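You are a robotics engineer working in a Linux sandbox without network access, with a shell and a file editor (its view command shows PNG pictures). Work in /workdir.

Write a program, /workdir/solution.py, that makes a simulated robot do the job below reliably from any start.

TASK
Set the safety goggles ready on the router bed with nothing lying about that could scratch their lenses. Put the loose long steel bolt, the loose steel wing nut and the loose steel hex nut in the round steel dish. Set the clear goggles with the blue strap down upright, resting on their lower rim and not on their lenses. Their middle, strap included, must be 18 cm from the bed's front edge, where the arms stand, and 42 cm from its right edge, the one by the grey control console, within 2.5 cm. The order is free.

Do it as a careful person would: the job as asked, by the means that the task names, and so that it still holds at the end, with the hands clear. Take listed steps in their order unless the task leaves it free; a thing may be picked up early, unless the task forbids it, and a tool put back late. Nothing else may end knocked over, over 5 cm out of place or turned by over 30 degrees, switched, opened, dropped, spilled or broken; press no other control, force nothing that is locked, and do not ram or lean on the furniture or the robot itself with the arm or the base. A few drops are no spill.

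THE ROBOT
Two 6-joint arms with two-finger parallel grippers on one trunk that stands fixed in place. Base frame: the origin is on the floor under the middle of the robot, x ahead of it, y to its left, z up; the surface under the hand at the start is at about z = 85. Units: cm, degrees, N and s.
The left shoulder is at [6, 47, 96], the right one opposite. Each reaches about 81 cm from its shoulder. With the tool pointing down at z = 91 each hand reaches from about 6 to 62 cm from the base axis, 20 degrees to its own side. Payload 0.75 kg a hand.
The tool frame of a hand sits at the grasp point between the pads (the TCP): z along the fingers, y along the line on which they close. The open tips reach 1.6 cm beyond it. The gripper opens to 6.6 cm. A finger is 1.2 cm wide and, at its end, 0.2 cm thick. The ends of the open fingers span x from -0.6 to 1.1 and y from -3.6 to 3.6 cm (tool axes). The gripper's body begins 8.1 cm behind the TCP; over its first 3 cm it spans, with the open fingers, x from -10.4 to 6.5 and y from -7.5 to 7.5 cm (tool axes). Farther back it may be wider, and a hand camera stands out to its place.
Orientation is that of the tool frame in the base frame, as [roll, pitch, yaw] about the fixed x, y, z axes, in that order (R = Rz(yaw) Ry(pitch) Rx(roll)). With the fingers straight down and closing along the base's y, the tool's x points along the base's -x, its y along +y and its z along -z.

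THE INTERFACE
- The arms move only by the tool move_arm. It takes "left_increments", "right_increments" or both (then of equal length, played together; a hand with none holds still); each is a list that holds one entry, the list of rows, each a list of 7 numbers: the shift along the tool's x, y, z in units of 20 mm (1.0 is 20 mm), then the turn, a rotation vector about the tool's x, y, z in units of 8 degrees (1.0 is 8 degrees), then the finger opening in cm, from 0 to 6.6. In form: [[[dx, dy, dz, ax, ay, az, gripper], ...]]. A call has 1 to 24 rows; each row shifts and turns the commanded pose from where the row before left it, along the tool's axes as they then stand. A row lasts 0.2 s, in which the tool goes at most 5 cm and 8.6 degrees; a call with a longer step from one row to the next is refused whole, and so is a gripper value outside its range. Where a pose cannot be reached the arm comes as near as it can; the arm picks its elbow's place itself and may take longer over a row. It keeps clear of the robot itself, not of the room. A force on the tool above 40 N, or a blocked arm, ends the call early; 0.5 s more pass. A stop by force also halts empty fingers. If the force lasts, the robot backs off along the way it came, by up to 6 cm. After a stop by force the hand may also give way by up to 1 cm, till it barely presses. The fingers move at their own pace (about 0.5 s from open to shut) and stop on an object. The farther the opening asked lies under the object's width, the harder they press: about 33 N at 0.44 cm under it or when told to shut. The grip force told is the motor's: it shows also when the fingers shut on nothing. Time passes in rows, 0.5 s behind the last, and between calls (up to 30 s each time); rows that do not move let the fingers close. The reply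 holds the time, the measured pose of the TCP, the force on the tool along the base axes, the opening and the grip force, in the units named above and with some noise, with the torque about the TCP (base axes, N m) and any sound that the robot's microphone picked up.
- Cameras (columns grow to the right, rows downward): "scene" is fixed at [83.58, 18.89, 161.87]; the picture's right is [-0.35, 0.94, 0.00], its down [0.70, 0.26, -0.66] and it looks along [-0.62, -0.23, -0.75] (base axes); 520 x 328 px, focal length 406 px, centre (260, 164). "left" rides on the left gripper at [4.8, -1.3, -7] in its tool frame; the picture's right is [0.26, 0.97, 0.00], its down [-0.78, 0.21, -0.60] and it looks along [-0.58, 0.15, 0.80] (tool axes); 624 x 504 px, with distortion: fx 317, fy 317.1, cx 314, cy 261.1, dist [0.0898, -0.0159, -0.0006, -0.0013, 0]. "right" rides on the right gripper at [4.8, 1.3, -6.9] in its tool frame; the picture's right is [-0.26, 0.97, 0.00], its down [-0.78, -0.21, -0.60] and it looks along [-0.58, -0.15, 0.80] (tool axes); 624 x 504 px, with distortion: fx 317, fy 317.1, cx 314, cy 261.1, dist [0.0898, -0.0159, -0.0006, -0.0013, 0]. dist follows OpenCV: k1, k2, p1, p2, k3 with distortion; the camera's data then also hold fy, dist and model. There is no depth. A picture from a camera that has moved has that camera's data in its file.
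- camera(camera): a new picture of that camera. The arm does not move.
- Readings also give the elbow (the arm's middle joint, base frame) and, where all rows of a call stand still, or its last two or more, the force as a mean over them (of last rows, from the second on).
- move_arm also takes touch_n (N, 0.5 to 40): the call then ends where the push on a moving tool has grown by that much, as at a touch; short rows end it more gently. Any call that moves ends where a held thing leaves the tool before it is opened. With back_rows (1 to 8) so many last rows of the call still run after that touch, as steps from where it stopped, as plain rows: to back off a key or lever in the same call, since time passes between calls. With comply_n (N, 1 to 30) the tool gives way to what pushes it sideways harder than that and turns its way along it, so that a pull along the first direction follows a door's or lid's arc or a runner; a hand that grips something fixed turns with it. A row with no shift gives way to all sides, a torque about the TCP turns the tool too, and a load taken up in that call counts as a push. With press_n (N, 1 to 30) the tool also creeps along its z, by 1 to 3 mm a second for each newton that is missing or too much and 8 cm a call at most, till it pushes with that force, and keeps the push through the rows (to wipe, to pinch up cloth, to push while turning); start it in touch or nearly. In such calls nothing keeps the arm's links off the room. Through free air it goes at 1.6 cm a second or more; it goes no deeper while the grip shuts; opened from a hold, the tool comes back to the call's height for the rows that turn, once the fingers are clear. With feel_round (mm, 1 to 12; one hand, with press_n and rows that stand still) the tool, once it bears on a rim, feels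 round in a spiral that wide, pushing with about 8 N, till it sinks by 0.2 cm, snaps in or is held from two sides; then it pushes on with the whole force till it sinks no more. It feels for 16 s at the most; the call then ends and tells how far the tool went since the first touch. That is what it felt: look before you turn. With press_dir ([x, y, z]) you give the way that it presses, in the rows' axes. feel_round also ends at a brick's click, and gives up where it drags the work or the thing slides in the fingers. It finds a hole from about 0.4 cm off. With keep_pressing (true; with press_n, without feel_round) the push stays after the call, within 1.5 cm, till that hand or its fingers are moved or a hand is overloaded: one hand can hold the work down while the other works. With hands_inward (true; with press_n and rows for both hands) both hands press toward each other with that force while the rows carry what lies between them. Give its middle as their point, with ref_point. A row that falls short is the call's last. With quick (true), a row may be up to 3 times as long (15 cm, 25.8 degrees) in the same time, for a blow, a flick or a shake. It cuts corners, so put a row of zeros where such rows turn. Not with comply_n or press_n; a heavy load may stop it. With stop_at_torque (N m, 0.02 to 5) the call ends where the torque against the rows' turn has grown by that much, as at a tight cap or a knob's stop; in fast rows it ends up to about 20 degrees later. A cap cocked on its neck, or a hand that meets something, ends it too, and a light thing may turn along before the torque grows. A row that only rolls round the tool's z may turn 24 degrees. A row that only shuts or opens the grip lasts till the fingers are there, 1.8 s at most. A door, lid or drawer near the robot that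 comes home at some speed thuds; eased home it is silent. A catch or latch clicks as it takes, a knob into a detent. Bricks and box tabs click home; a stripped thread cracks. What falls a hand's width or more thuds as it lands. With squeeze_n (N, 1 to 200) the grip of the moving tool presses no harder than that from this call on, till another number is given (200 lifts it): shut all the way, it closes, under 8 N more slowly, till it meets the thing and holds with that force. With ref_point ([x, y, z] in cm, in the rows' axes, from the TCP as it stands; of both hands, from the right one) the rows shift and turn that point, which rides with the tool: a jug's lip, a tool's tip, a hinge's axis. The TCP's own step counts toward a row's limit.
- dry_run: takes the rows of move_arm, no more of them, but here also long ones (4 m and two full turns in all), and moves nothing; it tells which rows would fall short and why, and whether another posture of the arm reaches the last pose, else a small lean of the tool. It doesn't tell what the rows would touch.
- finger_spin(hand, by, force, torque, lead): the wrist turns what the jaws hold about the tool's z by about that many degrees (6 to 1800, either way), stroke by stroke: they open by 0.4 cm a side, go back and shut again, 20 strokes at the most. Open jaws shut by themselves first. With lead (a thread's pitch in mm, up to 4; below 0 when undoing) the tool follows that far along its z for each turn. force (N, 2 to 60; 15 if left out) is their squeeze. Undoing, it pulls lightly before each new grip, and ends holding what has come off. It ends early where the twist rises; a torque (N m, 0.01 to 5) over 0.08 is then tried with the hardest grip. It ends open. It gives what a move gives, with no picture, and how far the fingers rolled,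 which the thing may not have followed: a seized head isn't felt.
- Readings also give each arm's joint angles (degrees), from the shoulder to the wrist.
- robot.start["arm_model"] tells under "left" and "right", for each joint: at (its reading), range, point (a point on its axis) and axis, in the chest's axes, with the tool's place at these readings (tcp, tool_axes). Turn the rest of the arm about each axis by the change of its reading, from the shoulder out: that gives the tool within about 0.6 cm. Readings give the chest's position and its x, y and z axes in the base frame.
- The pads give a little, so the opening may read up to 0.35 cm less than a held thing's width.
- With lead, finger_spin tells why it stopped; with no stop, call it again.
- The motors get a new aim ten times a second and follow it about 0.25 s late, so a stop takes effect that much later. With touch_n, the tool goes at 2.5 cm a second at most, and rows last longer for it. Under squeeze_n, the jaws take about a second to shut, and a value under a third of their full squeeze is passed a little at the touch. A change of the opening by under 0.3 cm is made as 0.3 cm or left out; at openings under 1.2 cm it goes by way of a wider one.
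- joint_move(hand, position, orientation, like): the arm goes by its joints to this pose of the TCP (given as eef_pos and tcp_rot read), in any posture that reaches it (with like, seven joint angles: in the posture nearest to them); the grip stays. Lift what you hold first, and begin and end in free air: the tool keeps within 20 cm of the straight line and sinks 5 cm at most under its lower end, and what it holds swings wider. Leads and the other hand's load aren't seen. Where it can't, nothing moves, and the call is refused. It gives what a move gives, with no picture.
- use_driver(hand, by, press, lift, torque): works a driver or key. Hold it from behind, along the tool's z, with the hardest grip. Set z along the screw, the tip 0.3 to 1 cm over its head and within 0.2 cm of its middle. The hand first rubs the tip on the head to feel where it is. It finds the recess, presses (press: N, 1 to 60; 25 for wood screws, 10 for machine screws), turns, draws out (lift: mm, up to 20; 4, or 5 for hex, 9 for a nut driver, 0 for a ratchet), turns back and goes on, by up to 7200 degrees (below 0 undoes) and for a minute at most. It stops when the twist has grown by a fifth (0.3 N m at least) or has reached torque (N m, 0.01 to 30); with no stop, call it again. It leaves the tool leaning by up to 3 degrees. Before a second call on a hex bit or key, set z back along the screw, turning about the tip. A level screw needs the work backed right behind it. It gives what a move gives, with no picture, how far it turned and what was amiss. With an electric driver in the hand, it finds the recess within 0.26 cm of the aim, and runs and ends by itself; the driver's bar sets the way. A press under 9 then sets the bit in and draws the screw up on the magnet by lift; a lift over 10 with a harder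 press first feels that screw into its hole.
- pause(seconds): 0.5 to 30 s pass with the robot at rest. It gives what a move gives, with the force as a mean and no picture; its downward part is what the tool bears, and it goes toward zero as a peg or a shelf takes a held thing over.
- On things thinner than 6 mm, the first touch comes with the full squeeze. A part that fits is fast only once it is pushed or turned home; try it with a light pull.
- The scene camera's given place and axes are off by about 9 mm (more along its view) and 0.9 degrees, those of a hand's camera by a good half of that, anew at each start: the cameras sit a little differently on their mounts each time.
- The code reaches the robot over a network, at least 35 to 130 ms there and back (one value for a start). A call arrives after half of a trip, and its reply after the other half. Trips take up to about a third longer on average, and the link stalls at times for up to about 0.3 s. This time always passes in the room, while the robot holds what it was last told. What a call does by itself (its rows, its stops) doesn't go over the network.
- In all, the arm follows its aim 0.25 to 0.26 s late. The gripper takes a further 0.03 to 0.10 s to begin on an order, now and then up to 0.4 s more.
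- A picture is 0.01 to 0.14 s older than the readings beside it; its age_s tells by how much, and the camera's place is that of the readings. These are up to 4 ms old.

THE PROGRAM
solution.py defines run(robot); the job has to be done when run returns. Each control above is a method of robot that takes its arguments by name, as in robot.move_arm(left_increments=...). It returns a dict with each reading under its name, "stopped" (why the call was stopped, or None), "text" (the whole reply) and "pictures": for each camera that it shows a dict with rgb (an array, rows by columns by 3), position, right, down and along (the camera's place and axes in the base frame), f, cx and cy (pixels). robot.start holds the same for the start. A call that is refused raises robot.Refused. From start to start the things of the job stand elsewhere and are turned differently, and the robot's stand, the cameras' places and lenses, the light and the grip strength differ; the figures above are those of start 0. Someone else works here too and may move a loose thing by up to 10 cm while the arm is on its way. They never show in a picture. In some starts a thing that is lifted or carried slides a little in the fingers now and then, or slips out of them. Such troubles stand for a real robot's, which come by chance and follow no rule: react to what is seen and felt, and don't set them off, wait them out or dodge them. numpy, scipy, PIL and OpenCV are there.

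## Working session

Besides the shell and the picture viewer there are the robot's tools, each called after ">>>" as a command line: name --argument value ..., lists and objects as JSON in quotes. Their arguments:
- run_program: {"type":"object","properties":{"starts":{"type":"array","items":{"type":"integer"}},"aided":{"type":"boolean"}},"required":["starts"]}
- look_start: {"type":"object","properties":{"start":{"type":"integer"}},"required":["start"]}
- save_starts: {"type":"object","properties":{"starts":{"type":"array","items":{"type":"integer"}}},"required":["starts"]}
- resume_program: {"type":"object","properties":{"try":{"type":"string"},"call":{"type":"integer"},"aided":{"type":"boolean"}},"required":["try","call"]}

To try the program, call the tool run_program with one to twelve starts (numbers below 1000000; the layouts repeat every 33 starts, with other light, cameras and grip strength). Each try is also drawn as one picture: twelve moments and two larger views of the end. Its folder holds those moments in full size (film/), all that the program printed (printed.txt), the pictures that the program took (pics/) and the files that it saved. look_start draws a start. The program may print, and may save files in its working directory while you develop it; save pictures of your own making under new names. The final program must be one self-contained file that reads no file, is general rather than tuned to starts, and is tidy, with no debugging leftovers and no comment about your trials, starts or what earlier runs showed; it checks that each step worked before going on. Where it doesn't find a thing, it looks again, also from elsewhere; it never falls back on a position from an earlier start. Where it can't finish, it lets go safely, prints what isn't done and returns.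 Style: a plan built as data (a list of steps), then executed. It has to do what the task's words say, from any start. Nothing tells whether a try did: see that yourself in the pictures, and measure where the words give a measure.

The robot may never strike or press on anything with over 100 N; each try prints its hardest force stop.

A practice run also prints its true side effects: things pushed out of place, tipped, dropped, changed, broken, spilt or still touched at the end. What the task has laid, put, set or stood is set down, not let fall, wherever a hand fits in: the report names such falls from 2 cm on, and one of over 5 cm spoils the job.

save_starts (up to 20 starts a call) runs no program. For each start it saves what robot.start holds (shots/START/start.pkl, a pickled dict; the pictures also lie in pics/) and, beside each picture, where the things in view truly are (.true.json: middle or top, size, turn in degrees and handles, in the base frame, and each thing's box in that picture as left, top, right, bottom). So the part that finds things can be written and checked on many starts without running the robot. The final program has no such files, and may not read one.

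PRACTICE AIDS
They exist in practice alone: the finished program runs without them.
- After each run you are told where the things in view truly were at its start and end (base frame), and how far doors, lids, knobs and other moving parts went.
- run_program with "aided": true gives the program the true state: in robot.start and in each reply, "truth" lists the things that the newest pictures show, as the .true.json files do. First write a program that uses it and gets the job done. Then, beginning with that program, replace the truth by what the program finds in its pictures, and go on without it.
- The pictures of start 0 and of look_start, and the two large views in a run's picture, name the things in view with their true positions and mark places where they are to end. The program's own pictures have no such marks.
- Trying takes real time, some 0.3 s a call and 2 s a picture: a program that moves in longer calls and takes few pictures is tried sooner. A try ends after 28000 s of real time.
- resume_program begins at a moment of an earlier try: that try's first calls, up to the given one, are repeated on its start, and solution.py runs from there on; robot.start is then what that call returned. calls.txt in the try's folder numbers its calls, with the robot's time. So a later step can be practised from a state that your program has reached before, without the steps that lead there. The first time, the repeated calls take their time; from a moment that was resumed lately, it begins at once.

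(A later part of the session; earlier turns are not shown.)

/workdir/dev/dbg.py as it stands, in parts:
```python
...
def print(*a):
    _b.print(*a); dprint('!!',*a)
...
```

```bash
cd /workdir/runs/017_start124; ls . film | head -40; sed -n 76,125p calls.txt | cut -c1-200
```

```text
.:
calls.txt
film
film.png
pics
printed.txt
solution.py

film:
00_0s.png
01_16s.png
02_39s.png
03_77s.png
04_96s.png
05_116s.png
06_146s.png
07_174s.png
08_208s.png
09_246s.png
10_306s.png
11_347s.png
76 114.1 s camera
77 116.1 s joint_move
78 117.9 s move_arm
79 118.0 s camera
80 120.0 s move_arm
81 121.6 s move_arm
82 123.2 s move_arm
83 124.0 s move_arm
84 124.8 s move_arm
85 125.6 s move_arm
86 126.4 s move_arm
87 127.2 s move_arm
88 128.6 s move_arm
89 129.7 s move_arm
90 131.8 s move_arm
91 133.2 s move_arm
92 135.8 s move_arm
93 138.2 s move_arm
94 140.1 s joint_move
95 140.1 s camera
96 142.4 s joint_move
97 142.5 s camera
98 146.5 s joint_move
99 146.6 s camera
100 149.1 s joint_move
101 149.2 s camera
102 151.5 s joint_move
103 151.6 s camera
104 155.5 s joint_move
105 155.6 s camera
106 158.8 s joint_move
107 160.6 s move_arm
108 160.7 s camera
109 162.7 s move_arm
110 164.5 s move_arm
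111 166.1 s move_arm
112 166.9 s move_arm
113 167.7 s move_arm
114 168.5 s move_arm
115 169.3 s move_arm
116 170.1 s move_arm
117 171.5 s move_arm
118 172.7 s move_arm
119 174.2 s move_arm
120 177.3 s move_arm
121 178.7 s move_arm
122 181.1 s move_arm
123 183.1 s move_arm
124 184.9 s joint_move
125 185.0 s camera
```

View /workdir/runs/017_start124/film.png

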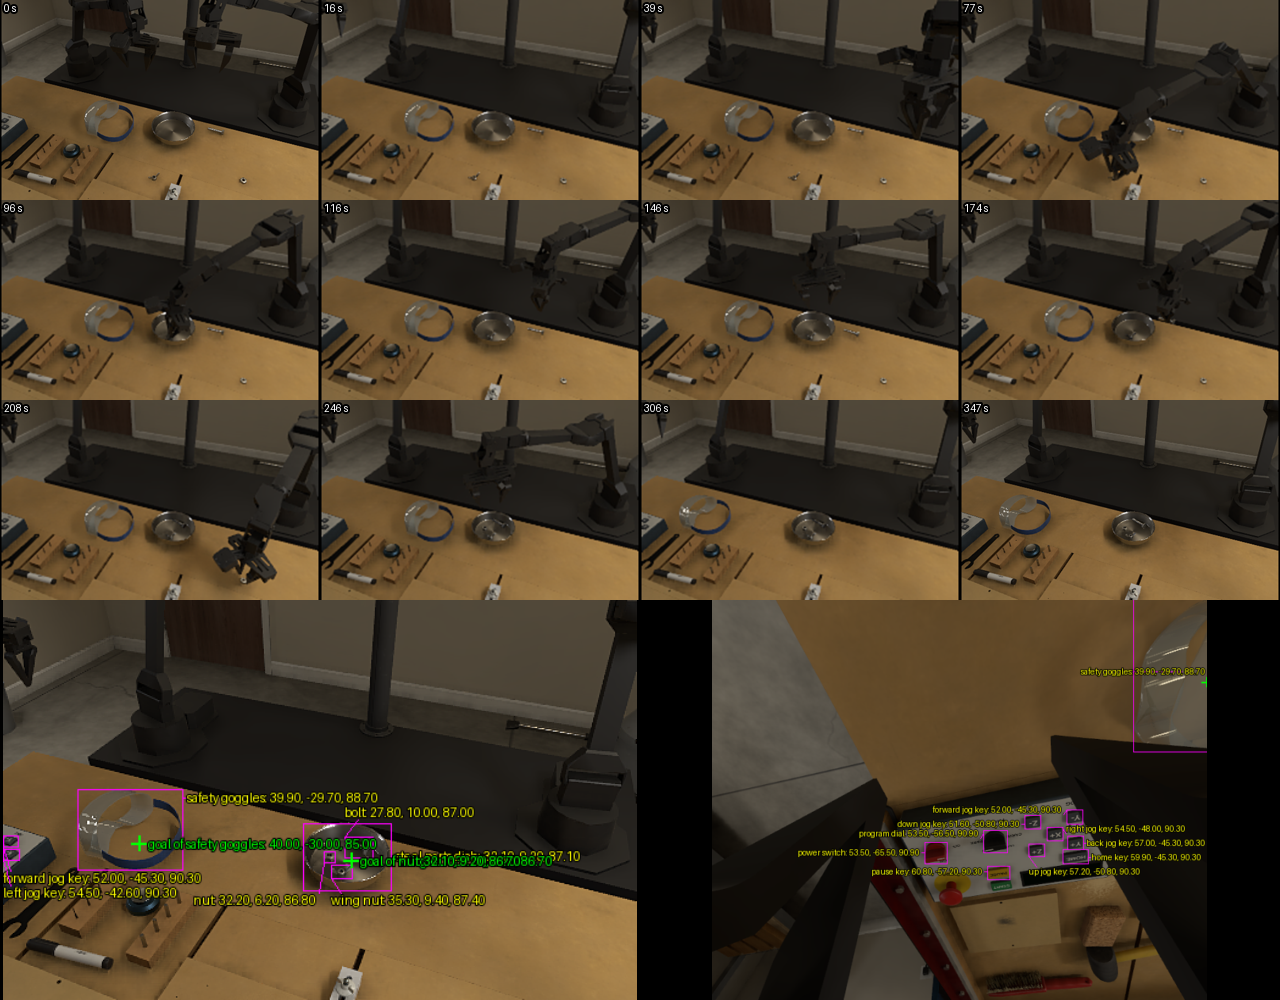

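>>> run_program --starts '[200,203,206,209,212,215,218,221,224,227,230]'

```text
start 200: the program ran to its end; ended at 326 s after 232 calls; force stops 0; side effects: none; picture: runs/018_start200/film.png
truly, at the start (base frame, cm): bolt middle [45.7, 36.7, 85.9], turned 13.0 degrees; steel parts dish middle [38.3, 11.9, 87.1], turned 77.0 degrees; wing nut middle [54.8, 2.1, 86.0], turned 174.0 degrees; nut middle [52.1, 20.0, 85.4], turned -82.0 degrees; safety goggles middle [42.0, -8.0, 88.7], turned 0.0 degrees; router bed front strip top [39.8, 6.0, 85.0], turned -90.0 degrees; locating pin middle [56.0, -7.5, 87.6], turned -90.0 degrees; tool setter pad middle [57.0, -14.0, 86.8], slid to -0.0 (shut 0.0, open 0.3); tool setter middle [57.0, -14.0, 85.8], turned -90.0 degrees; locating pin middle [59.0, -7.5, 87.6], turned -90.0 degrees; engraving router bit middle [58.8, -20.5, 87.3], turned -90.0 degrees; pin block middle [60.5, -7.5, 86.0], turned -90.0 degrees; locating pin middle [62.0, -7.5, 87.6], turned -90.0 degrees; wing nut middle [60.9, 22.1, 87.6], turned -90.0 degrees; bit rack middle [60.2, -20.5, 86.0], turned -90.0 degrees; ball-nose router bit middle [61.6, -20.5, 87.3], turned -90.0 degrees
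truly, at the end (base frame, cm): bolt middle [38.9, 13.5, 87.3], turned -15.0 degrees; steel parts dish middle [38.3, 11.9, 87.1], turned 78.0 degrees; wing nut middle [38.2, 8.9, 87.4], turned 150.0 degrees; nut middle [41.0, 10.3, 86.8], turned -161.0 degrees; safety goggles middle [45.3, -25.1, 88.7], turned 3.0 degrees; router bed front strip top [39.8, 6.0, 85.0], turned -90.0 degrees; power switch middle [58.5, -60.5, 90.9], turned to 0.0 degrees (shut 0.0, open 90.0); program dial middle [58.5, -51.5, 90.9], turned to 180.0 degrees (shut 0.0, open 180.0); down jog key middle [56.6, -45.8, 90.3], slid to -0.0 (shut 0.0, open 0.3); right jog key middle [59.5, -43.0, 90.3], slid to -0.0 (shut 0.0, open 0.3); up jog key middle [62.2, -45.8, 90.3], slid to -0.0 (shut 0.0, open 0.3); pause key middle [65.8, -52.2, 90.3], slid to -0.0 (shut 0.0, open 0.3); emergency stop button middle [67.2, -60.5, 92.0], slid to 0.0 (shut 0.0, open 0.8); start key middle [69.0, -52.2, 90.3], slid to -0.0 (shut 0.0, open 0.3)
truly, parts that move: tool setter pad slides from 0 (shut) to 3 (open) mm: -0 at the start, -0 to -0 on the way, -0 at the end; power switch turns from 0 (shut) to 90 (open) degrees: 0 at the start, 0 to 0 on the way, 0 at the end; program dial turns from 0 (shut) to 180 (open) degrees: 180 at the start, 180 to 180 on the way, 180 at the end; emergency stop button slides from 0 (shut) to 8 (open) mm: 0 at the start, 0 to 0 on the way, 0 at the end; down jog key slides from 0 (shut) to 3 (open) mm: -0 at the start, -0 to -0 on the way, -0 at the end; forward jog key slides from 0 (shut) to 3 (open) mm: -0 at the start, -0 to -0 on the way, -0 at the end; left jog key slides from 0 (shut) to 3 (open) mm: -0 at the start, -0 to -0 on the way, -0 at the end; right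 jog key slides from 0 (shut) to 3 (open) mm: -0 at the start, -0 to -0 on the way, -0 at the end
calibrated on 1298 matches, to 0.30 px
put the bolt in the dish: the last look did not show the bolt in the expected place
all done

start 203: the program ran to its end; ended at 341 s after 253 calls; force stops 0; side effects: none; picture: runs/018_start203/film.png
truly, at the start (base frame, cm): bolt middle [25.7, 16.6, 85.9], turned 63.0 degrees; steel parts dish middle [40.8, 11.3, 87.1], turned 178.0 degrees; wing nut middle [52.0, 10.4, 86.0], turned -62.0 degrees; nut middle [46.1, 23.0, 85.4], turned 87.0 degrees; safety goggles middle [37.0, -13.0, 88.7], turned 0.0 degrees; router bed front strip top [34.8, 1.0, 85.0], turned -90.0 degrees; locating pin middle [51.0, -12.5, 87.6], turned -90.0 degrees; locating pin middle [54.0, -12.5, 87.6], turned -90.0 degrees; tool setter pad middle [52.0, -19.0, 86.8], slid to -0.0 (shut 0.0, open 0.3); tool setter middle [52.0, -19.0, 85.8], turned -90.0 degrees; pin block middle [55.5, -12.5, 86.0], turned -90.0 degrees; locating pin middle [57.0, -12.5, 87.6], turned -90.0 degrees; wing nut middle [55.9, 17.1, 87.6], turned -90.0 degrees; engraving router bit middle [53.8, -25.5, 87.3], turned -90.0 degrees; hold-down clamp middle [56.1, 17.1, 86.0], turned 91.0 degrees; clamp bolt middle [55.9, 17.1, 86.3], turned -90.0 degrees
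truly, at the end (base frame, cm): bolt middle [42.5, 11.9, 87.3], turned 98.0 degrees; steel parts dish middle [40.8, 11.3, 87.1], turned 178.0 degrees; wing nut middle [39.4, 8.2, 87.4], turned -79.0 degrees; nut middle [38.4, 12.7, 86.8], turned 42.0 degrees; safety goggles middle [40.0, -29.8, 88.7], turned 1.0 degrees; router bed front strip top [34.8, 1.0, 85.0], turned -90.0 degrees; down jog key middle [51.6, -50.8, 90.3], slid to -0.0 (shut 0.0, open 0.3); program dial middle [53.5, -56.5, 90.9], turned to 180.0 degrees (shut 0.0, open 180.0); forward jog key middle [52.0, -45.3, 90.3], slid to -0.0 (shut 0.0, open 0.3); power switch middle [53.5, -65.5, 90.9], turned to 0.0 degrees (shut 0.0, open 90.0); right jog key middle [54.5, -48.0, 90.3], slid to -0.0 (shut 0.0, open 0.3); up jog key middle [57.2, -50.8, 90.3], slid to -0.0 (shut 0.0, open 0.3); left jog key middle [54.5, -42.6, 90.3], slid to -0.0 (shut 0.0, open 0.3); back jog key middle [57.0, -45.3, 90.3], slid to -0.0 (shut 0.0, open 0.3); pause key middle [60.8, -57.2, 90.3], slid to -0.0 (shut 0.0, open 0.3); home key middle [59.9, -45.3, 90.3], slid to -0.0 (shut 0.0, open 0.3)
truly, parts that move: tool setter pad slides from 0 (shut) to 3 (open) mm: -0 at the start, -0 to -0 on the way, -0 at the end; power switch turns from 0 (shut) to 90 (open) degrees: 0 at the start, 0 to 0 on the way, 0 at the end; program dial turns from 0 (shut) to 180 (open) degrees: 180 at the start, 180 to 180 on the way, 180 at the end; emergency stop button slides from 0 (shut) to 8 (open) mm: 0 at the start, 0 to 0 on the way, 0 at the end; down jog key slides from 0 (shut) to 3 (open) mm: -0 at the start, -0 to -0 on the way, -0 at the end; pause key slides from 0 (shut) to 3 (open) mm: -0 at the start, -0 to -0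 on the way, -0 at the end; up jog key slides from 0 (shut) to 3 (open) mm: -0 at the start, -0 to -0 on the way, -0 at the end; right jog key slides from 0 (shut) to 3 (open) mm: -0 at the start, -0 to -0 on the way, -0 at the end
calibrated on 1064 matches, to 0.37 px
put the bolt in the dish: the fingers do not hold the bolt
all done

start 206: the program ran to its end; ended at 299 s after 220 calls; force stops 0; side effects: none; picture: runs/018_start206/film.png
truly, at the start (base frame, cm): bolt middle [25.8, 22.2, 85.9], turned -46.0 degrees; steel parts dish middle [41.1, 15.1, 87.1], turned -10.0 degrees; wing nut middle [52.2, 20.5, 86.0], turned -96.0 degrees; nut middle [43.5, 30.4, 85.4], turned 52.0 degrees; safety goggles middle [34.2, -4.2, 88.7], turned 0.0 degrees; router bed front strip top [34.8, 11.0, 85.0], turned -90.0 degrees; locating pin middle [51.0, -2.5, 87.6], turned -90.0 degrees; tool setter pad middle [52.0, -9.0, 86.8], slid to -0.0 (shut 0.0, open 0.3); tool setter middle [52.0, -9.0, 85.8], turned -90.0 degrees; locating pin middle [54.0, -2.5, 87.6], turned -90.0 degrees; engraving router bit middle [53.8, -15.5, 87.3], turned -90.0 degrees; pin block middle [55.5, -2.5, 86.0], turned -90.0 degrees; locating pin middle [57.0, -2.5, 87.6], turned -90.0 degrees; bit rack middle [55.2, -15.5, 86.0], turned -90.0 degrees; ball-nose router bit middle [56.6, -15.5, 87.3], turned -90.0 degrees; wing nut middle [55.9, 27.1, 87.6], turned -90.0 degrees
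truly, at the end (base frame, cm): bolt middle [39.7, 14.7, 87.3], turned -53.0 degrees; steel parts dish middle [41.1, 15.1, 87.1], turned -10.0 degrees; wing nut middle [44.2, 15.1, 87.4], turned -91.0 degrees; nut middle [41.2, 18.2, 86.8], turned 119.0 degrees; safety goggles middle [39.8, -20.1, 88.7], turned 3.0 degrees; router bed front strip top [34.8, 11.0, 85.0], turned -90.0 degrees; power switch middle [53.5, -55.5, 90.9], turned to 0.0 degrees (shut 0.0, open 90.0); program dial middle [53.5, -46.5, 90.9], turned to 180.0 degrees (shut 0.0, open 180.0); emergency stop button middle [62.2, -55.5, 92.0], slid to 0.0 (shut 0.0, open 0.8); pause key middle [60.8, -47.2, 90.3], slid to -0.0 (shut 0.0, open 0.3); start key middle [64.0, -47.2, 90.3], slid to -0.0 (shut 0.0, open 0.3); wing nut middle [55.9, 27.1, 87.6], turned -90.0 degrees; hold-down clamp middle [56.1, 27.1, 86.0], turned 91.0 degrees
truly, parts that move: tool setter pad slides from 0 (shut) to 3 (open) mm: -0 at the start, -0 to -0 on the way, -0 at the end; power switch turns from 0 (shut) to 90 (open) degrees: 0 at the start, 0 to 0 on the way, 0 at the end; emergency stop button slides from 0 (shut) to 8 (open) mm: 0 at the start, 0 to 0 on the way, 0 at the end; program dial turns from 0 (shut) to 180 (open) degrees: 180 at the start, 180 to 180 on the way, 180 at the end; down jog key slides from 0 (shut) to 3 (open) mm: -0 at the start, -0 to -0 on the way, -0 at the end; up jog key slides from 0 (shut) to 3 (open) mm: -0 at the start, -0 to -0 on the way, -0 at the end; right jog key slides from 0 (shut) to 3 (open) mm: -0 at the start, -0 to -0 on the way, -0 at the end; forward jog key slides from 0 (shut) to 3 (open) mm: -0 at the start, -0 to -0 on the way, -0 at the end
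calibrated on 1148 matches, to 0.28 px
all done

start 209: the program ran to its end; ended at 435 s after 302 calls; force stops 0; side effects: none; picture: runs/018_start209/film.png
truly, at the start (base frame, cm): bolt middle [36.1, 24.6, 85.9], turned -59.0 degrees; steel parts dish middle [31.8, 7.4, 87.1], turned 84.0 degrees; wing nut middle [44.6, 5.4, 86.0], turned 120.0 degrees; nut middle [43.4, 19.3, 85.4], turned 138.0 degrees; safety goggles middle [37.0, -13.0, 88.7], turned 0.0 degrees; router bed front strip top [34.8, 1.0, 85.0], turned -90.0 degrees; locating pin middle [51.0, -12.5, 87.6], turned -90.0 degrees; wing nut middle [55.9, 17.1, 87.6], turned -90.0 degrees; locating pin middle [54.0, -12.5, 87.6], turned -90.0 degrees; hold-down clamp middle [56.1, 17.1, 86.0], turned 91.0 degrees; tool setter pad middle [52.0, -19.0, 86.8], slid to -0.0 (shut 0.0, open 0.3); clamp bolt middle [55.9, 17.1, 86.3], turned -90.0 degrees; tool setter middle [52.0, -19.0, 85.8], turned -90.0 degrees; pin block middle [55.5, -12.5, 86.0], turned -90.0 degrees; locating pin middle [57.0, -12.5, 87.6], turned -90.0 degrees; engraving router bit middle [53.8, -25.5, 87.3], turned -90.0 degrees
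truly, at the end (base frame, cm): bolt middle [36.7, 4.7, 87.3], turned -82.0 degrees; steel parts dish middle [35.3, 4.1, 87.1], turned 82.0 degrees; wing nut middle [33.5, 1.3, 87.4], turned 96.0 degrees; nut middle [32.8, 6.0, 86.8], turned 98.0 degrees; safety goggles middle [39.9, -30.2, 88.7], turned 6.0 degrees; router bed front strip top [34.8, 1.0, 85.0], turned -90.0 degrees; down jog key middle [51.6, -50.8, 90.3], slid to -0.0 (shut 0.0, open 0.3); program dial middle [53.5, -56.5, 90.9], turned to 180.0 degrees (shut 0.0, open 180.0); power switch middle [53.5, -65.5, 90.9], turned to 0.0 degrees (shut 0.0, open 90.0); forward jog key middle [52.0, -45.3, 90.3], slid to -0.0 (shut 0.0, open 0.3); right jog key middle [54.5, -48.0, 90.3], slid to -0.0 (shut 0.0, open 0.3); up jog key middle [57.2, -50.8, 90.3], slid to -0.0 (shut 0.0, open 0.3); back jog key middle [57.0, -45.3, 90.3], slid to -0.0 (shut 0.0, open 0.3); pause key middle [60.8, -57.2, 90.3], slid to -0.0 (shut 0.0, open 0.3); home key middle [59.9, -45.3, 90.3], slid to -0.0 (shut 0.0, open 0.3); emergency stop button middle [62.2, -65.5, 92.0], slid to 0.0 (shut 0.0, open 0.8)
truly, parts that move: tool setter pad slides from 0 (shut) to 3 (open) mm: -0 at the start, -0 to -0 on the way, -0 at the end; emergency stop button slides from 0 (shut) to 8 (open) mm: 0 at the start, 0 to 0 on the way, 0 at the end; pause key slides from 0 (shut) to 3 (open) mm: -0 at the start, -0 to -0 on the way, -0 at the end; up jog key slides from 0 (shut) to 3 (open) mm: -0 at the start, -0 to -0 on the way, -0 at the end; right jog key slides from 0 (shut) to 3 (open) mm: -0 at the start, -0 to -0 on the way, -0 at the end; start key slides from 0 (shut) to 3 (open) mm: -0 at the start, -0 to -0 on the way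, -0 at the end; forward jog key slides from 0 (shut) to 3 (open) mm: -0 at the start, -0 to -0 on the way, -0 at the end; back jog key slides from 0 (shut) to 3 (open) mm: -0 at the start, -0 to -0 on the way, -0 at the end
calibrated on 1091 matches, to 0.39 px
put the wing nut in the dish: a close look did not show the dish in the expected place
set the goggles on their mark: the right arm stopped: stopped in row 4 (right hand): the held thing left the tool; the commanded pose is now the measured one
all done

start 212: the program ran to its end; ended at 310 s after 223 calls; force stops 0; side effects: none; picture: runs/018_start212/film.png
truly, at the start (base frame, cm): bolt middle [33.8, 27.5, 85.9], turned -109.0 degrees; steel parts dish middle [43.3, 7.3, 87.1], turned -162.0 degrees; wing nut middle [58.5, 5.7, 86.0], turned 85.0 degrees; nut middle [44.7, 24.5, 85.4], turned -125.0 degrees; safety goggles middle [41.5, -21.0, 88.7], turned 91.0 degrees; router bed front strip top [39.8, 1.0, 85.0], turned -90.0 degrees; locating pin middle [56.0, -12.5, 87.6], turned -90.0 degrees; locating pin middle [59.0, -12.5, 87.6], turned -90.0 degrees; tool setter pad middle [57.0, -19.0, 86.8], slid to -0.0 (shut 0.0, open 0.3); tool setter middle [57.0, -19.0, 85.8], turned -90.0 degrees; wing nut middle [60.9, 17.1, 87.6], turned -90.0 degrees; hold-down clamp middle [61.1, 17.1, 86.0], turned 91.0 degrees; pin block middle [60.5, -12.5, 86.0], turned -90.0 degrees; clamp bolt middle [60.9, 17.1, 86.3], turned -90.0 degrees; locating pin middle [62.0, -12.5, 87.6], turned -90.0 degrees; engraving router bit middle [58.8, -25.5, 87.3], turned -90.0 degrees
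truly, at the end (base frame, cm): bolt middle [41.5, 8.2, 87.3], turned -136.0 degrees; steel parts dish middle [43.3, 7.3, 87.1], turned -162.0 degrees; wing nut middle [45.8, 5.7, 87.4], turned 95.0 degrees; nut middle [43.4, 4.4, 86.8], turned -109.0 degrees; safety goggles middle [45.1, -30.0, 88.7], turned 92.0 degrees; router bed front strip top [39.8, 1.0, 85.0], turned -90.0 degrees; down jog key middle [56.6, -50.8, 90.3], slid to -0.0 (shut 0.0, open 0.3); program dial middle [58.5, -56.5, 90.9], turned to 180.0 degrees (shut 0.0, open 180.0); forward jog key middle [57.0, -45.3, 90.3], slid to -0.0 (shut 0.0, open 0.3); power switch middle [58.5, -65.5, 90.9], turned to 0.0 degrees (shut 0.0, open 90.0); right jog key middle [59.5, -48.0, 90.3], slid to -0.0 (shut 0.0, open 0.3); up jog key middle [62.2, -50.8, 90.3], slid to -0.0 (shut 0.0, open 0.3); left jog key middle [59.5, -42.6, 90.3], slid to -0.0 (shut 0.0, open 0.3); back jog key middle [62.0, -45.3, 90.3], slid to -0.0 (shut 0.0, open 0.3); pause key middle [65.8, -57.2, 90.3], slid to -0.0 (shut 0.0, open 0.3); home key middle [64.9, -45.3, 90.3], slid to -0.0 (shut 0.0, open 0.3)
truly, parts that move: tool setter pad slides from 0 (shut) to 3 (open) mm: -0 at the start, -0 to -0 on the way, -0 at the end; power switch turns from 0 (shut) to 90 (open) degrees: 0 at the start, 0 to 0 on the way, 0 at the end; program dial turns from 0 (shut) to 180 (open) degrees: 180 at the start, 180 to 180 on the way, 180 at the end; emergency stop button slides from 0 (shut) to 8 (open) mm: 0 at the start, 0 to 0 on the way, 0 at the end; down jog key slides from 0 (shut) to 3 (open) mm: -0 at the start, -0 to -0 on the way, -0 at the end; pause key slides from 0 (shut) to 3 (open) mm: -0 at the start, -0 to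 -0 on the way, -0 at the end; up jog key slides from 0 (shut) to 3 (open) mm: -0 at the start, -0 to -0 on the way, -0 at the end; right jog key slides from 0 (shut) to 3 (open) mm: -0 at the start, -0 to -0 on the way, -0 at the end
calibrated on 885 matches, to 0.27 px
all done

start 215: the program ran to its end; ended at 522 s after 370 calls; force stops 0; side effects: none; picture: runs/018_start215/film.png
truly, at the start (base frame, cm): bolt middle [35.5, 25.2, 85.9], turned -100.0 degrees; steel parts dish middle [40.1, 3.9, 87.1], turned -88.0 degrees; wing nut middle [51.2, 5.9, 86.0], turned 49.0 degrees; nut middle [37.9, 16.9, 85.4], turned -85.0 degrees; safety goggles middle [37.0, -13.0, 88.7], turned 0.0 degrees; router bed front strip top [34.8, 1.0, 85.0], turned -90.0 degrees; locating pin middle [51.0, -12.5, 87.6], turned -90.0 degrees; locating pin middle [54.0, -12.5, 87.6], turned -90.0 degrees; tool setter pad middle [52.0, -19.0, 86.8], slid to -0.0 (shut 0.0, open 0.3); tool setter middle [52.0, -19.0, 85.8], turned -90.0 degrees; wing nut middle [55.9, 17.1, 87.6], turned -90.0 degrees; pin block middle [55.5, -12.5, 86.0], turned -90.0 degrees; locating pin middle [57.0, -12.5, 87.6], turned -90.0 degrees; hold-down clamp middle [56.1, 17.1, 86.0], turned 91.0 degrees; clamp bolt middle [55.9, 17.1, 86.3], turned -90.0 degrees; engraving router bit middle [53.8, -25.5, 87.3], turned -90.0 degrees
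truly, at the end (base frame, cm): bolt middle [41.9, 6.4, 87.3], turned -40.0 degrees; steel parts dish middle [40.1, 3.9, 87.1], turned -88.0 degrees; wing nut middle [41.5, 1.0, 87.4], turned 75.0 degrees; nut middle [37.5, 5.5, 86.8], turned -96.0 degrees; safety goggles middle [39.8, -29.9, 88.7], turned 3.0 degrees; router bed front strip top [34.8, 1.0, 85.0], turned -90.0 degrees; down jog key middle [51.6, -50.8, 90.3], slid to -0.0 (shut 0.0, open 0.3); program dial middle [53.5, -56.5, 90.9], turned to 180.0 degrees (shut 0.0, open 180.0); power switch middle [53.5, -65.5, 90.9], turned to 0.0 degrees (shut 0.0, open 90.0); forward jog key middle [52.0, -45.3, 90.3], slid to -0.0 (shut 0.0, open 0.3); right jog key middle [54.5, -48.0, 90.3], slid to -0.0 (shut 0.0, open 0.3); up jog key middle [57.2, -50.8, 90.3], slid to -0.0 (shut 0.0, open 0.3); left jog key middle [54.5, -42.6, 90.3], slid to -0.0 (shut 0.0, open 0.3); back jog key middle [57.0, -45.3, 90.3], slid to -0.0 (shut 0.0, open 0.3); pause key middle [60.8, -57.2, 90.3], slid to -0.0 (shut 0.0, open 0.3); home key middle [59.9, -45.3, 90.3], slid to -0.0 (shut 0.0, open 0.3)
truly, parts that move: tool setter pad slides from 0 (shut) to 3 (open) mm: -0 at the start, -0 to -0 on the way, -0 at the end; down jog key slides from 0 (shut) to 3 (open) mm: -0 at the start, -0 to -0 on the way, -0 at the end; pause key slides from 0 (shut) to 3 (open) mm: -0 at the start, -0 to -0 on the way, -0 at the end; up jog key slides from 0 (shut) to 3 (open) mm: -0 at the start, -0 to -0 on the way, -0 at the end; right jog key slides from 0 (shut) to 3 (open) mm: -0 at the start, -0 to -0 on the way, -0 at the end; start key slides from 0 (shut) to 3 (open) mm: -0 at the start, -0 to -0 on the way, -0 at the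 end; forward jog key slides from 0 (shut) to 3 (open) mm: -0 at the start, -0 to -0 on the way, -0 at the end; back jog key slides from 0 (shut) to 3 (open) mm: -0 at the start, -0 to -0 on the way, -0 at the end
calibrated on 1222 matches, to 0.30 px
put the bolt in the dish: the last look did not show the bolt in the expected place
put the bolt in the dish: the left arm stopped: stopped in row 6 (left hand): the held thing left the tool; the commanded pose is now the measured one
put the bolt in the dish: the left arm stopped: stopped in row 9 (left hand): the held thing left the tool; the commanded pose is now the measured one
put the bolt in the dish: the left arm stopped: stopped in row 10 (left hand): the held thing left the tool; the commanded pose is now the measured one
all done

start 218: the program ran to its end; ended at 351 s after 250 calls; force stops 0; side effects: none; picture: runs/018_start218/film.png
truly, at the start (base frame, cm): bolt middle [26.5, 21.1, 85.9], turned 148.0 degrees; steel parts dish middle [31.7, 5.8, 87.1], turned 96.0 degrees; wing nut middle [50.3, -2.2, 86.0], turned 157.0 degrees; nut middle [42.5, 16.2, 85.4], turned 131.0 degrees; safety goggles middle [35.2, -14.8, 88.7], turned -180.0 degrees; router bed front strip top [34.8, 1.0, 85.0], turned -90.0 degrees; locating pin middle [51.0, -12.5, 87.6], turned -90.0 degrees; wing nut middle [55.9, 17.1, 87.6], turned -90.0 degrees; tool setter pad middle [52.0, -19.0, 86.8], slid to -0.0 (shut 0.0, open 0.3); hold-down clamp middle [56.1, 17.1, 86.0], turned 91.0 degrees; locating pin middle [54.0, -12.5, 87.6], turned -90.0 degrees; tool setter middle [52.0, -19.0, 85.8], turned -90.0 degrees; clamp bolt middle [55.9, 17.1, 86.3], turned -90.0 degrees; engraving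 router bit middle [53.8, -25.5, 87.3], turned -90.0 degrees; pin block middle [55.5, -12.5, 86.0], turned -90.0 degrees; locating pin middle [57.0, -12.5, 87.6], turned -90.0 degrees
truly, at the end (base frame, cm): bolt middle [34.0, 7.7, 87.3], turned 130.0 degrees; steel parts dish middle [31.7, 5.8, 87.1], turned 96.0 degrees; wing nut middle [31.8, 2.5, 87.4], turned 120.0 degrees; nut middle [28.7, 5.9, 86.8], turned 127.0 degrees; safety goggles middle [39.8, -30.3, 88.7], turned 180.0 degrees; router bed front strip top [34.8, 1.0, 85.0], turned -90.0 degrees; down jog key middle [51.6, -50.8, 90.3], slid to -0.0 (shut 0.0, open 0.3); program dial middle [53.5, -56.5, 90.9], turned to 180.0 degrees (shut 0.0, open 180.0); power switch middle [53.5, -65.5, 90.9], turned to 0.0 degrees (shut 0.0, open 90.0); right jog key middle [54.5, -48.0, 90.3], slid to -0.0 (shut 0.0, open 0.3); up jog key middle [57.2, -50.8, 90.3], slid to -0.0 (shut 0.0, open 0.3); pause key middle [60.8, -57.2, 90.3], slid to -0.0 (shut 0.0, open 0.3); home key middle [59.9, -45.3, 90.3], slid to -0.0 (shut 0.0, open 0.3); emergency stop button middle [62.2, -65.5, 92.0], slid to 0.0 (shut 0.0, open 0.8); start key middle [64.0, -57.2, 90.3], slid to -0.0 (shut 0.0, open 0.3); engraving router bit middle [53.8, -25.5, 87.3], turned -90.0 degrees
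truly, parts that move: tool setter pad slides from 0 (shut) to 3 (open) mm: -0 at the start, -0 to -0 on the way, -0 at the end; program dial turns from 0 (shut) to 180 (open) degrees: 180 at the start, 180 to 180 on the way, 180 at the end; emergency stop button slides from 0 (shut) to 8 (open) mm: 0 at the start, 0 to 0 on the way, 0 at the end; down jog key slides from 0 (shut) to 3 (open) mm: -0 at the start, -0 to -0 on the way, -0 at the end; left jog key slides from 0 (shut) to 3 (open) mm: -0 at the start, -0 to -0 on the way, -0 at the end; home key slides from 0 (shut) to 3 (open) mm: -0 at the start, -0 to -0 on the way, -0 at the end; forward jog key slides from 0 (shut) to 3 (open) mm: -0 at the start, -0 to -0 on the way, -0 at the end; right jog key slides from 0 (shut) to 3 (open) mm: -0 at the start, -0 to -0 on the way, -0 at the end
calibrated on 1168 matches, to 0.29 px
put the wing nut in the dish: the fingers do not hold the wing nut
all done

start 221: the program ran to its end; ended at 333 s after 234 calls; force stops 0; side effects: none; picture: runs/018_start221/film.png
truly, at the start (base frame, cm): bolt middle [25.1, 29.3, 85.9], turned -6.0 degrees; steel parts dish middle [35.8, 10.9, 87.1], turned 95.0 degrees; wing nut middle [49.8, 7.3, 86.0], turned 1.0 degrees; nut middle [47.9, 14.4, 85.4], turned -32.0 degrees; safety goggles middle [39.1, -9.3, 88.7], turned -90.0 degrees; router bed front strip top [34.8, 6.0, 85.0], turned -90.0 degrees; locating pin middle [51.0, -7.5, 87.6], turned -90.0 degrees; tool setter pad middle [52.0, -14.0, 86.8], slid to -0.0 (shut 0.0, open 0.3); wing nut middle [55.9, 22.1, 87.6], turned -90.0 degrees; tool setter middle [52.0, -14.0, 85.8], turned -90.0 degrees; locating pin middle [54.0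, -7.5, 87.6], turned -90.0 degrees; hold-down clamp middle [56.1, 22.1, 86.0], turned 91.0 degrees; clamp bolt middle [55.9, 22.1, 86.3], turned -90.0 degrees; engraving router bit middle [53.8, -20.5, 87.3], turned -90.0 degrees; pin block middle [55.5, -7.5, 86.0], turned -90.0 degrees; locating pin middle [57.0, -7.5, 87.6], turned -90.0 degrees
truly, at the end (base frame, cm): bolt middle [35.0, 9.5, 87.3], turned -15.0 degrees; steel parts dish middle [35.8, 10.9, 87.1], turned 95.0 degrees; wing nut middle [37.3, 13.4, 87.4], turned -21.0 degrees; nut middle [33.2, 12.3, 86.8], turned -47.0 degrees; safety goggles middle [40.0, -25.3, 88.7], turned -93.0 degrees; router bed front strip top [34.8, 6.0, 85.0], turned -90.0 degrees; power switch middle [53.5, -60.5, 90.9], turned to 0.0 degrees (shut 0.0, open 90.0); program dial middle [53.5, -51.5, 90.9], turned to 180.0 degrees (shut 0.0, open 180.0); down jog key middle [51.6, -45.8, 90.3], slid to -0.0 (shut 0.0, open 0.3); up jog key middle [57.2, -45.8, 90.3], slid to -0.0 (shut 0.0, open 0.3); pause key middle [60.8, -52.2, 90.3], slid to -0.0 (shut 0.0, open 0.3); emergency stop button middle [62.2, -60.5, 92.0], slid to 0.0 (shut 0.0, open 0.8); start key middle [64.0, -52.2, 90.3], slid to -0.0 (shut 0.0, open 0.3); collet spanner middle [57.3, -29.8, 85.2], turned 0.0 degrees; wing nut middle [55.9, 22.1, 87.6], turned -90.0 degrees
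truly, parts that move: tool setter pad slides from 0 (shut) to 3 (open) mm: -0 at the start, -0 to -0 on the way, -0 at the end; program dial turns from 0 (shut) to 180 (open) degrees: 180 at the start, 180 to 180 on the way, 180 at the end; emergency stop button slides from 0 (shut) to 8 (open) mm: 0 at the start, 0 to 0 on the way, 0 at the end; down jog key slides from 0 (shut) to 3 (open) mm: -0 at the start, -0 to -0 on the way, -0 at the end; power switch turns from 0 (shut) to 90 (open) degrees: 0 at the start, 0 to 0 on the way, 0 at the end; right jog key slides from 0 (shut) to 3 (open) mm: -0 at the start, -0 to -0 on the way, -0 at the end; forward jog key slides from 0 (shut) to 3 (open) mm: -0 at the start, -0 to -0 on the way, -0 at the end; up jog key slides from 0 (shut) to 3 (open) mm: -0 at the start, -0 to -0 on the way, -0 at the end
calibrated on 1251 matches, to 0.46 px
set the goggles on their mark: a close look did not show the dish in the expected place
all done

start 224: the program ran to its end; ended at 354 s after 233 calls; force stops 0; side effects: none; picture: runs/018_start224/film.png
truly, at the start (base frame, cm): bolt middle [31.3, 14.6, 85.9], turned -129.0 degrees; steel parts dish middle [41.1, -0.4, 87.1], turned -1.0 degrees; wing nut middle [59.1, 3.5, 86.0], turned -28.0 degrees; nut middle [47.8, 15.8, 85.4], turned 95.0 degrees; safety goggles middle [42.7, -18.3, 88.7], turned 180.0 degrees; router bed front strip top [39.7, -4.0, 85.0], turned -90.0 degrees; locating pin middle [56.0, -17.5, 87.6], turned -90.0 degrees; tool setter pad middle [57.0, -24.0, 86.8], slid to -0.0 (shut 0.0, open 0.3); tool setter middle [57.0, -24.0, 85.8], turned -90.0 degrees; locating pin middle [59.0, -17.5, 87.6], turned -90.0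 degrees; engraving router bit middle [58.8, -30.5, 87.3], turned -90.0 degrees; pin block middle [60.5, -17.5, 86.0], turned -90.0 degrees; locating pin middle [62.0, -17.5, 87.6], turned -90.0 degrees; bit rack middle [60.2, -30.5, 86.0], turned -90.0 degrees; wing nut middle [60.9, 12.1, 87.6], turned -90.0 degrees; ball-nose router bit middle [61.6, -30.5, 87.3], turned -90.0 degrees
truly, at the end (base frame, cm): bolt middle [39.4, 0.5, 87.3], turned -145.0 degrees; steel parts dish middle [41.1, -0.4, 87.1], turned -1.0 degrees; wing nut middle [43.6, -1.7, 87.4], turned -60.0 degrees; nut middle [39.7, -3.1, 86.8], turned 56.0 degrees; safety goggles middle [44.8, -35.0, 88.7], turned 180.0 degrees; router bed front strip top [39.7, -4.0, 85.0], turned -90.0 degrees; down jog key middle [56.6, -55.8, 90.3], slid to -0.0 (shut 0.0, open 0.3); forward jog key middle [57.0, -50.3, 90.3], slid to -0.0 (shut 0.0, open 0.3); program dial middle [58.5, -61.5, 90.9], turned to 180.0 degrees (shut 0.0, open 180.0); right jog key middle [59.5, -53.0, 90.3], slid to -0.0 (shut 0.0, open 0.3); left jog key middle [59.5, -47.6, 90.3], slid to -0.0 (shut 0.0, open 0.3); power switch middle [58.5, -70.5, 90.9], turned to 0.0 degrees (shut 0.0, open 90.0); up jog key middle [62.2, -55.8, 90.3], slid to -0.0 (shut 0.0, open 0.3); back jog key middle [62.0, -50.3, 90.3], slid to -0.0 (shut 0.0, open 0.3); home key middle [64.9, -50.3, 90.3], slid to -0.0 (shut 0.0, open 0.3); pause key middle [65.8, -62.2, 90.3], slid to -0.0 (shut 0.0, open 0.3)
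truly, parts that move: tool setter pad slides from 0 (shut) to 3 (open) mm: -0 at the start, -0 to -0 on the way, -0 at the end; power switch turns from 0 (shut) to 90 (open) degrees: 0 at the start, 0 to 0 on the way, 0 at the end; program dial turns from 0 (shut) to 180 (open) degrees: 180 at the start, 180 to 180 on the way, 180 at the end; down jog key slides from 0 (shut) to 3 (open) mm: -0 at the start, -0 to -0 on the way, -0 at the end; right jog key slides from 0 (shut) to 3 (open) mm: -0 at the start, -0 to -0 on the way, -0 at the end; forward jog key slides from 0 (shut) to 3 (open) mm: -0 at the start, -0 to -0 on the way, -0 at the end; back jog key slides from 0 (shut) to 3 (open) mm: -0 at the start, -0 to -0 on the way, -0 at the end; left jog key slides from 0 (shut) to 3 (open) mm: -0 at the start, -0 to -0 on the way, -0 at the end
calibrated on 858 matches, to 0.27 px
put the wing nut in the dish: the last look did not show the wing nut in the expected place
all done

start 227: the program ran to its end; ended at 372 s after 266 calls; force stops 1, the hardest at 42 N; side effects: none; picture: runs/018_start227/film.png
truly, at the start (base frame, cm): bolt middle [42.5, 35.9, 85.9], turned 177.0 degrees; steel parts dish middle [32.6, 12.2, 87.1], turned -96.0 degrees; wing nut middle [44.4, 10.8, 86.0], turned 134.0 degrees; nut middle [44.9, 31.6, 85.4], turned 92.0 degrees; safety goggles middle [37.0, -8.0, 88.7], turned 0.0 degrees; router bed front strip top [34.8, 6.0, 85.0], turned -90.0 degrees; wing nut middle [55.9, 22.1, 87.6], turned -90.0 degrees; hold-down clamp middle [56.1, 22.1, 86.0], turned 91.0 degrees; locating pin middle [51.0, -7.5, 87.6], turned -90.0 degrees; clamp bolt middle [55.9, 22.1, 86.3], turned -90.0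 degrees; locating pin middle [54.0, -7.5, 87.6], turned -90.0 degrees; tool setter pad middle [52.0, -14.0, 86.8], slid to -0.0 (shut 0.0, open 0.3); tool setter middle [52.0, -14.0, 85.8], turned -90.0 degrees; pin block middle [55.5, -7.5, 86.0], turned -90.0 degrees; locating pin middle [57.0, -7.5, 87.6], turned -90.0 degrees; engraving router bit middle [53.8, -20.5, 87.3], turned -90.0 degrees
truly, at the end (base frame, cm): bolt middle [30.7, 9.9, 87.3], turned 139.0 degrees; steel parts dish middle [32.6, 12.2, 87.1], turned -96.0 degrees; wing nut middle [34.0, 14.8, 87.4], turned 135.0 degrees; nut middle [35.2, 10.7, 86.8], turned 6.0 degrees; safety goggles middle [39.8, -25.1, 88.7], turned 6.0 degrees; router bed front strip top [34.8, 6.0, 85.0], turned -90.0 degrees; power switch middle [53.5, -60.5, 90.9], turned to 0.0 degrees (shut 0.0, open 90.0); program dial middle [53.5, -51.5, 90.9], turned to 180.0 degrees (shut 0.0, open 180.0); down jog key middle [51.6, -45.8, 90.3], slid to -0.0 (shut 0.0, open 0.3); up jog key middle [57.2, -45.8, 90.3], slid to -0.0 (shut 0.0, open 0.3); pause key middle [60.8, -52.2, 90.3], slid to -0.0 (shut 0.0, open 0.3); emergency stop button middle [62.2, -60.5, 92.0], slid to 0.0 (shut 0.0, open 0.8); start key middle [64.0, -52.2, 90.3], slid to -0.0 (shut 0.0, open 0.3); wing nut middle [55.9, 22.1, 87.6], turned -90.0 degrees; collet spanner middle [57.3, -29.8, 85.2], turned 0.0 degrees
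truly, parts that move: tool setter pad slides from 0 (shut) to 3 (open) mm: -0 at the start, -0 to -0 on the way, -0 at the end; power switch turns from 0 (shut) to 90 (open) degrees: 0 at the start, 0 to 0 on the way, 0 at the end; down jog key slides from 0 (shut) to 3 (open) mm: -0 at the start, -0 to -0 on the way, -0 at the end; right jog key slides from 0 (shut) to 3 (open) mm: -0 at the start, -0 to -0 on the way, -0 at the end; forward jog key slides from 0 (shut) to 3 (open) mm: -0 at the start, -0 to -0 on the way, -0 at the end; pause key slides from 0 (shut) to 3 (open) mm: -0 at the start, -0 to -0 on the way, -0 at the end; start key slides from 0 (shut) to 3 (open) mm: -0 at the start, -0 to -0 on the way, -0 at the end; left jog key slides from 0 (shut) to 3 (open) mm: -0 at the start, -0 to -0 on the way, -0 at the end
calibrated on 1491 matches, to 0.26 px
set the goggles on their mark: the right arm stopped: stopped in row 1 (right hand): the force on the tool passed its limit at 42 N (the readings are from after the stop); the commanded pose is now the measured one
all done

start 230: the program ran to its end; ended at 302 s after 218 calls; force stops 0; side effects: none; picture: runs/018_start230/film.png
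truly, at the start (base frame, cm): bolt middle [27.0, 20.3, 85.9], turned 93.0 degrees; steel parts dish middle [31.3, 5.0, 87.1], turned -87.0 degrees; wing nut middle [55.3, 5.5, 86.0], turned 72.0 degrees; nut middle [38.7, 18.8, 85.4], turned 24.0 degrees; safety goggles middle [37.0, -13.0, 88.7], turned 0.0 degrees; router bed front strip top [34.8, 1.0, 85.0], turned -90.0 degrees; locating pin middle [51.0, -12.5, 87.6], turned -90.0 degrees; locating pin middle [54.0, -12.5, 87.6], turned -90.0 degrees; tool setter pad middle [52.0, -19.0, 86.8], slid to -0.0 (shut 0.0, open 0.3); tool setter middle [52.0, -19.0, 85.8], turned -90.0 degrees; pin block middle [55.5, -12.5, 86.0], turned -90.0 degrees; locating pin middle [57.0, -12.5, 87.6], turned -90.0 degrees; wing nut middle [55.9, 17.1, 87.6], turned -90.0 degrees; hold-down clamp middle [56.1, 17.1, 86.0], turned 91.0 degrees; engraving router bit middle [53.8, -25.5, 87.3], turned -90.0 degrees; clamp bolt middle [55.9, 17.1, 86.3], turned -90.0 degrees
truly, at the end (base frame, cm): bolt middle [29.5, 5.3, 87.3], turned 84.0 degrees; steel parts dish middle [31.3, 5.0, 87.1], turned -87.0 degrees; wing nut middle [33.9, 3.6, 87.4], turned 62.0 degrees; nut middle [32.9, 7.7, 86.8], turned 46.0 degrees; safety goggles middle [39.6, -29.9, 88.7], turned 2.0 degrees; router bed front strip top [34.8, 1.0, 85.0], turned -90.0 degrees; down jog key middle [51.6, -50.8, 90.3], slid to -0.0 (shut 0.0, open 0.3); program dial middle [53.5, -56.5, 90.9], turned to 180.0 degrees (shut 0.0, open 180.0); power switch middle [53.5, -65.5, 90.9], turned to 0.0 degrees (shut 0.0, open 90.0); forward jog key middle [52.0, -45.3, 90.3], slid to -0.0 (shut 0.0, open 0.3); right jog key middle [54.5, -48.0, 90.3], slid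 to -0.0 (shut 0.0, open 0.3); up jog key middle [57.2, -50.8, 90.3], slid to -0.0 (shut 0.0, open 0.3); left jog key middle [54.5, -42.6, 90.3], slid to -0.0 (shut 0.0, open 0.3); back jog key middle [57.0, -45.3, 90.3], slid to -0.0 (shut 0.0, open 0.3); pause key middle [60.8, -57.2, 90.3], slid to -0.0 (shut 0.0, open 0.3); home key middle [59.9, -45.3, 90.3], slid to -0.0 (shut 0.0, open 0.3)
truly, parts that move: tool setter pad slides from 0 (shut) to 3 (open) mm: -0 at the start, -0 to -0 on the way, -0 at the end; pause key slides from 0 (shut) to 3 (open) mm: -0 at the start, -0 to -0 on the way, -0 at the end; up jog key slides from 0 (shut) to 3 (open) mm: -0 at the start, -0 to -0 on the way, -0 at the end; right jog key slides from 0 (shut) to 3 (open) mm: -0 at the start, -0 to -0 on the way, -0 at the end; start key slides from 0 (shut) to 3 (open) mm: -0 at the start, -0 to -0 on the way, -0 at the end; forward jog key slides from 0 (shut) to 3 (open) mm: -0 at the start, -0 to -0 on the way, -0 at the end; program dial turns from 0 (shut) to 180 (open) degrees: 180 at the start, 180 to 180 on the way, 180 at the end; emergency stop button slides from 0 (shut) to 8 (open) mm: 0 at the start, 0 to 0 on the way, 0 at the end
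calibrated on 1180 matches, to 0.31 px
all done
```

```bash
cd /workdir/runs/018_start227; awk 'NR>=135 && NR<=200{printf "%s:%s:%s ", $1,$2,substr($4,1,1)}' calls.txt; echo; ls pics | tr '\n' ' ' | cut -c1-900; ls film | tr '\n' ' '
```

```text
135:188.8:m 136:190.1:m 137:193.5:m 138:194.9:m 139:196.9:j 140:197.0:c 141:199.3:j 142:199.4:c 143:203.3:j 144:203.3:c 145:205.5:j 146:207.6:j 147:208.6:m 148:208.6:c 149:211.0:m 150:212.3:m 151:214.1:m 152:216.7:m 153:217.9:m 154:222.1:m 155:223.0:m 156:223.8:m 157:225.2:m 158:226.0:m 159:226.8:m 160:227.5:m 161:228.3:m 162:229.1:m 163:229.9:m 164:230.7:m 165:231.9:m 166:232.7:m 167:233.5:m 168:234.3:m 169:235.3:m 170:236.1:m 171:239.6:m 172:240.4:m 173:242.0:m 174:242.8:m 175:243.6:m 176:244.3:m 177:245.1:m 178:245.9:m 179:246.7:m 180:248.0:m 181:250.4:m 182:251.6:m 183:252.7:j 184:252.8:c 185:255.1:j 186:255.2:c 187:259.1:j 188:259.2:c 189:264.4:j 190:266.5:j 191:266.6:c 192:268.8:j 193:268.9:c 194:272.8:j 195:272.9:c 196:275.0:j 197:277.1:j 198:278.1:m 199:278.1:c 200:280.5:m 
000_left.json 000_left.png 000_right.json 000_right.png 000_scene.json 000_scene.png 003_right.json 003_right.png 006_right.json 006_right.png 008_right.json 008_right.png 010_right.json 010_right.png 013_right.json 013_right.png 015_right.json 015_right.png 017_right.json 017_right.png 019_right.json 019_right.png 022_right.json 022_right.png 024_right.json 024_right.png 028_left.json 028_left.png 030_left.json 030_left.png 033_left.json 033_left.png 035_left.json 035_left.png 037_left.json 037_left.png 040_left.json 040_left.png 042_left.json 042_left.png 044_left.json 044_left.png 047_left.json 047_left.png 049_left.json 049_left.png 053_left.json 053_left.png 069_left.json 069_left.png 084_left.json 084_left.png 086_left.json 086_left.png 089_left.json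 089_left.png 092_left.json 092_left.png 109_left.json 109_left.png 124_left.json 124_left.png 126_left.json 126_left.png 129_left.jso
00_0s.png 01_17s.png 02_41s.png 03_83s.png 04_102s.png 05_124s.png 06_157s.png 07_186s.png 08_222s.png 09_264s.png 10_330s.png 11_372s.png 
```

View /workdir/runs/018_start227/film.png

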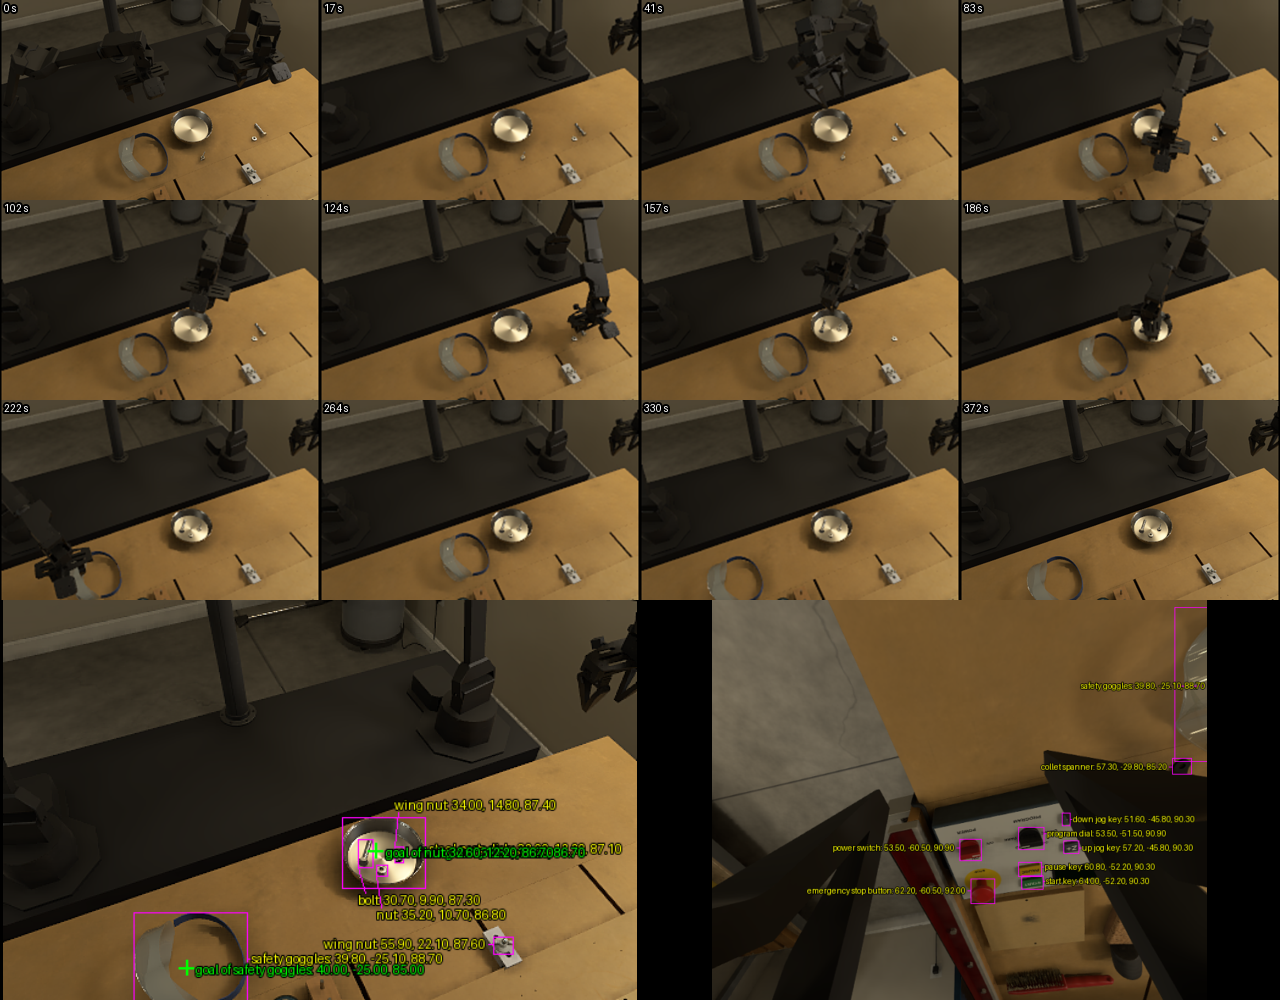

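```bash
cd /workdir; cp solution.py dev/final_v1.py; cat > solution.py <<'EOF'
import numpy as np
from scipy.spatial.transform import Rotation as R
def show(r): print(np.round(r['right_eef_pos'],2), r['right_tcp_rot'], r['right_ft_force'], r['right_finger_gap'], r.get('stopped'))
def run(robot):
    r=robot.start; show(r); print(r['right_joint angles'])
    robot.camera(camera='scene'); robot.camera(camera='right')
    A=R.from_euler('xyz',r['right_tcp_rot'],degrees=True).as_matrix()
    for dz in [-.3]*7+[.5]*4:
        r=robot.move_arm(right_increments=[[[*(A.T@[0,0,dz]/2),0,0,0,0]]]); show(r)
EOF
```

```text
(no output)
```

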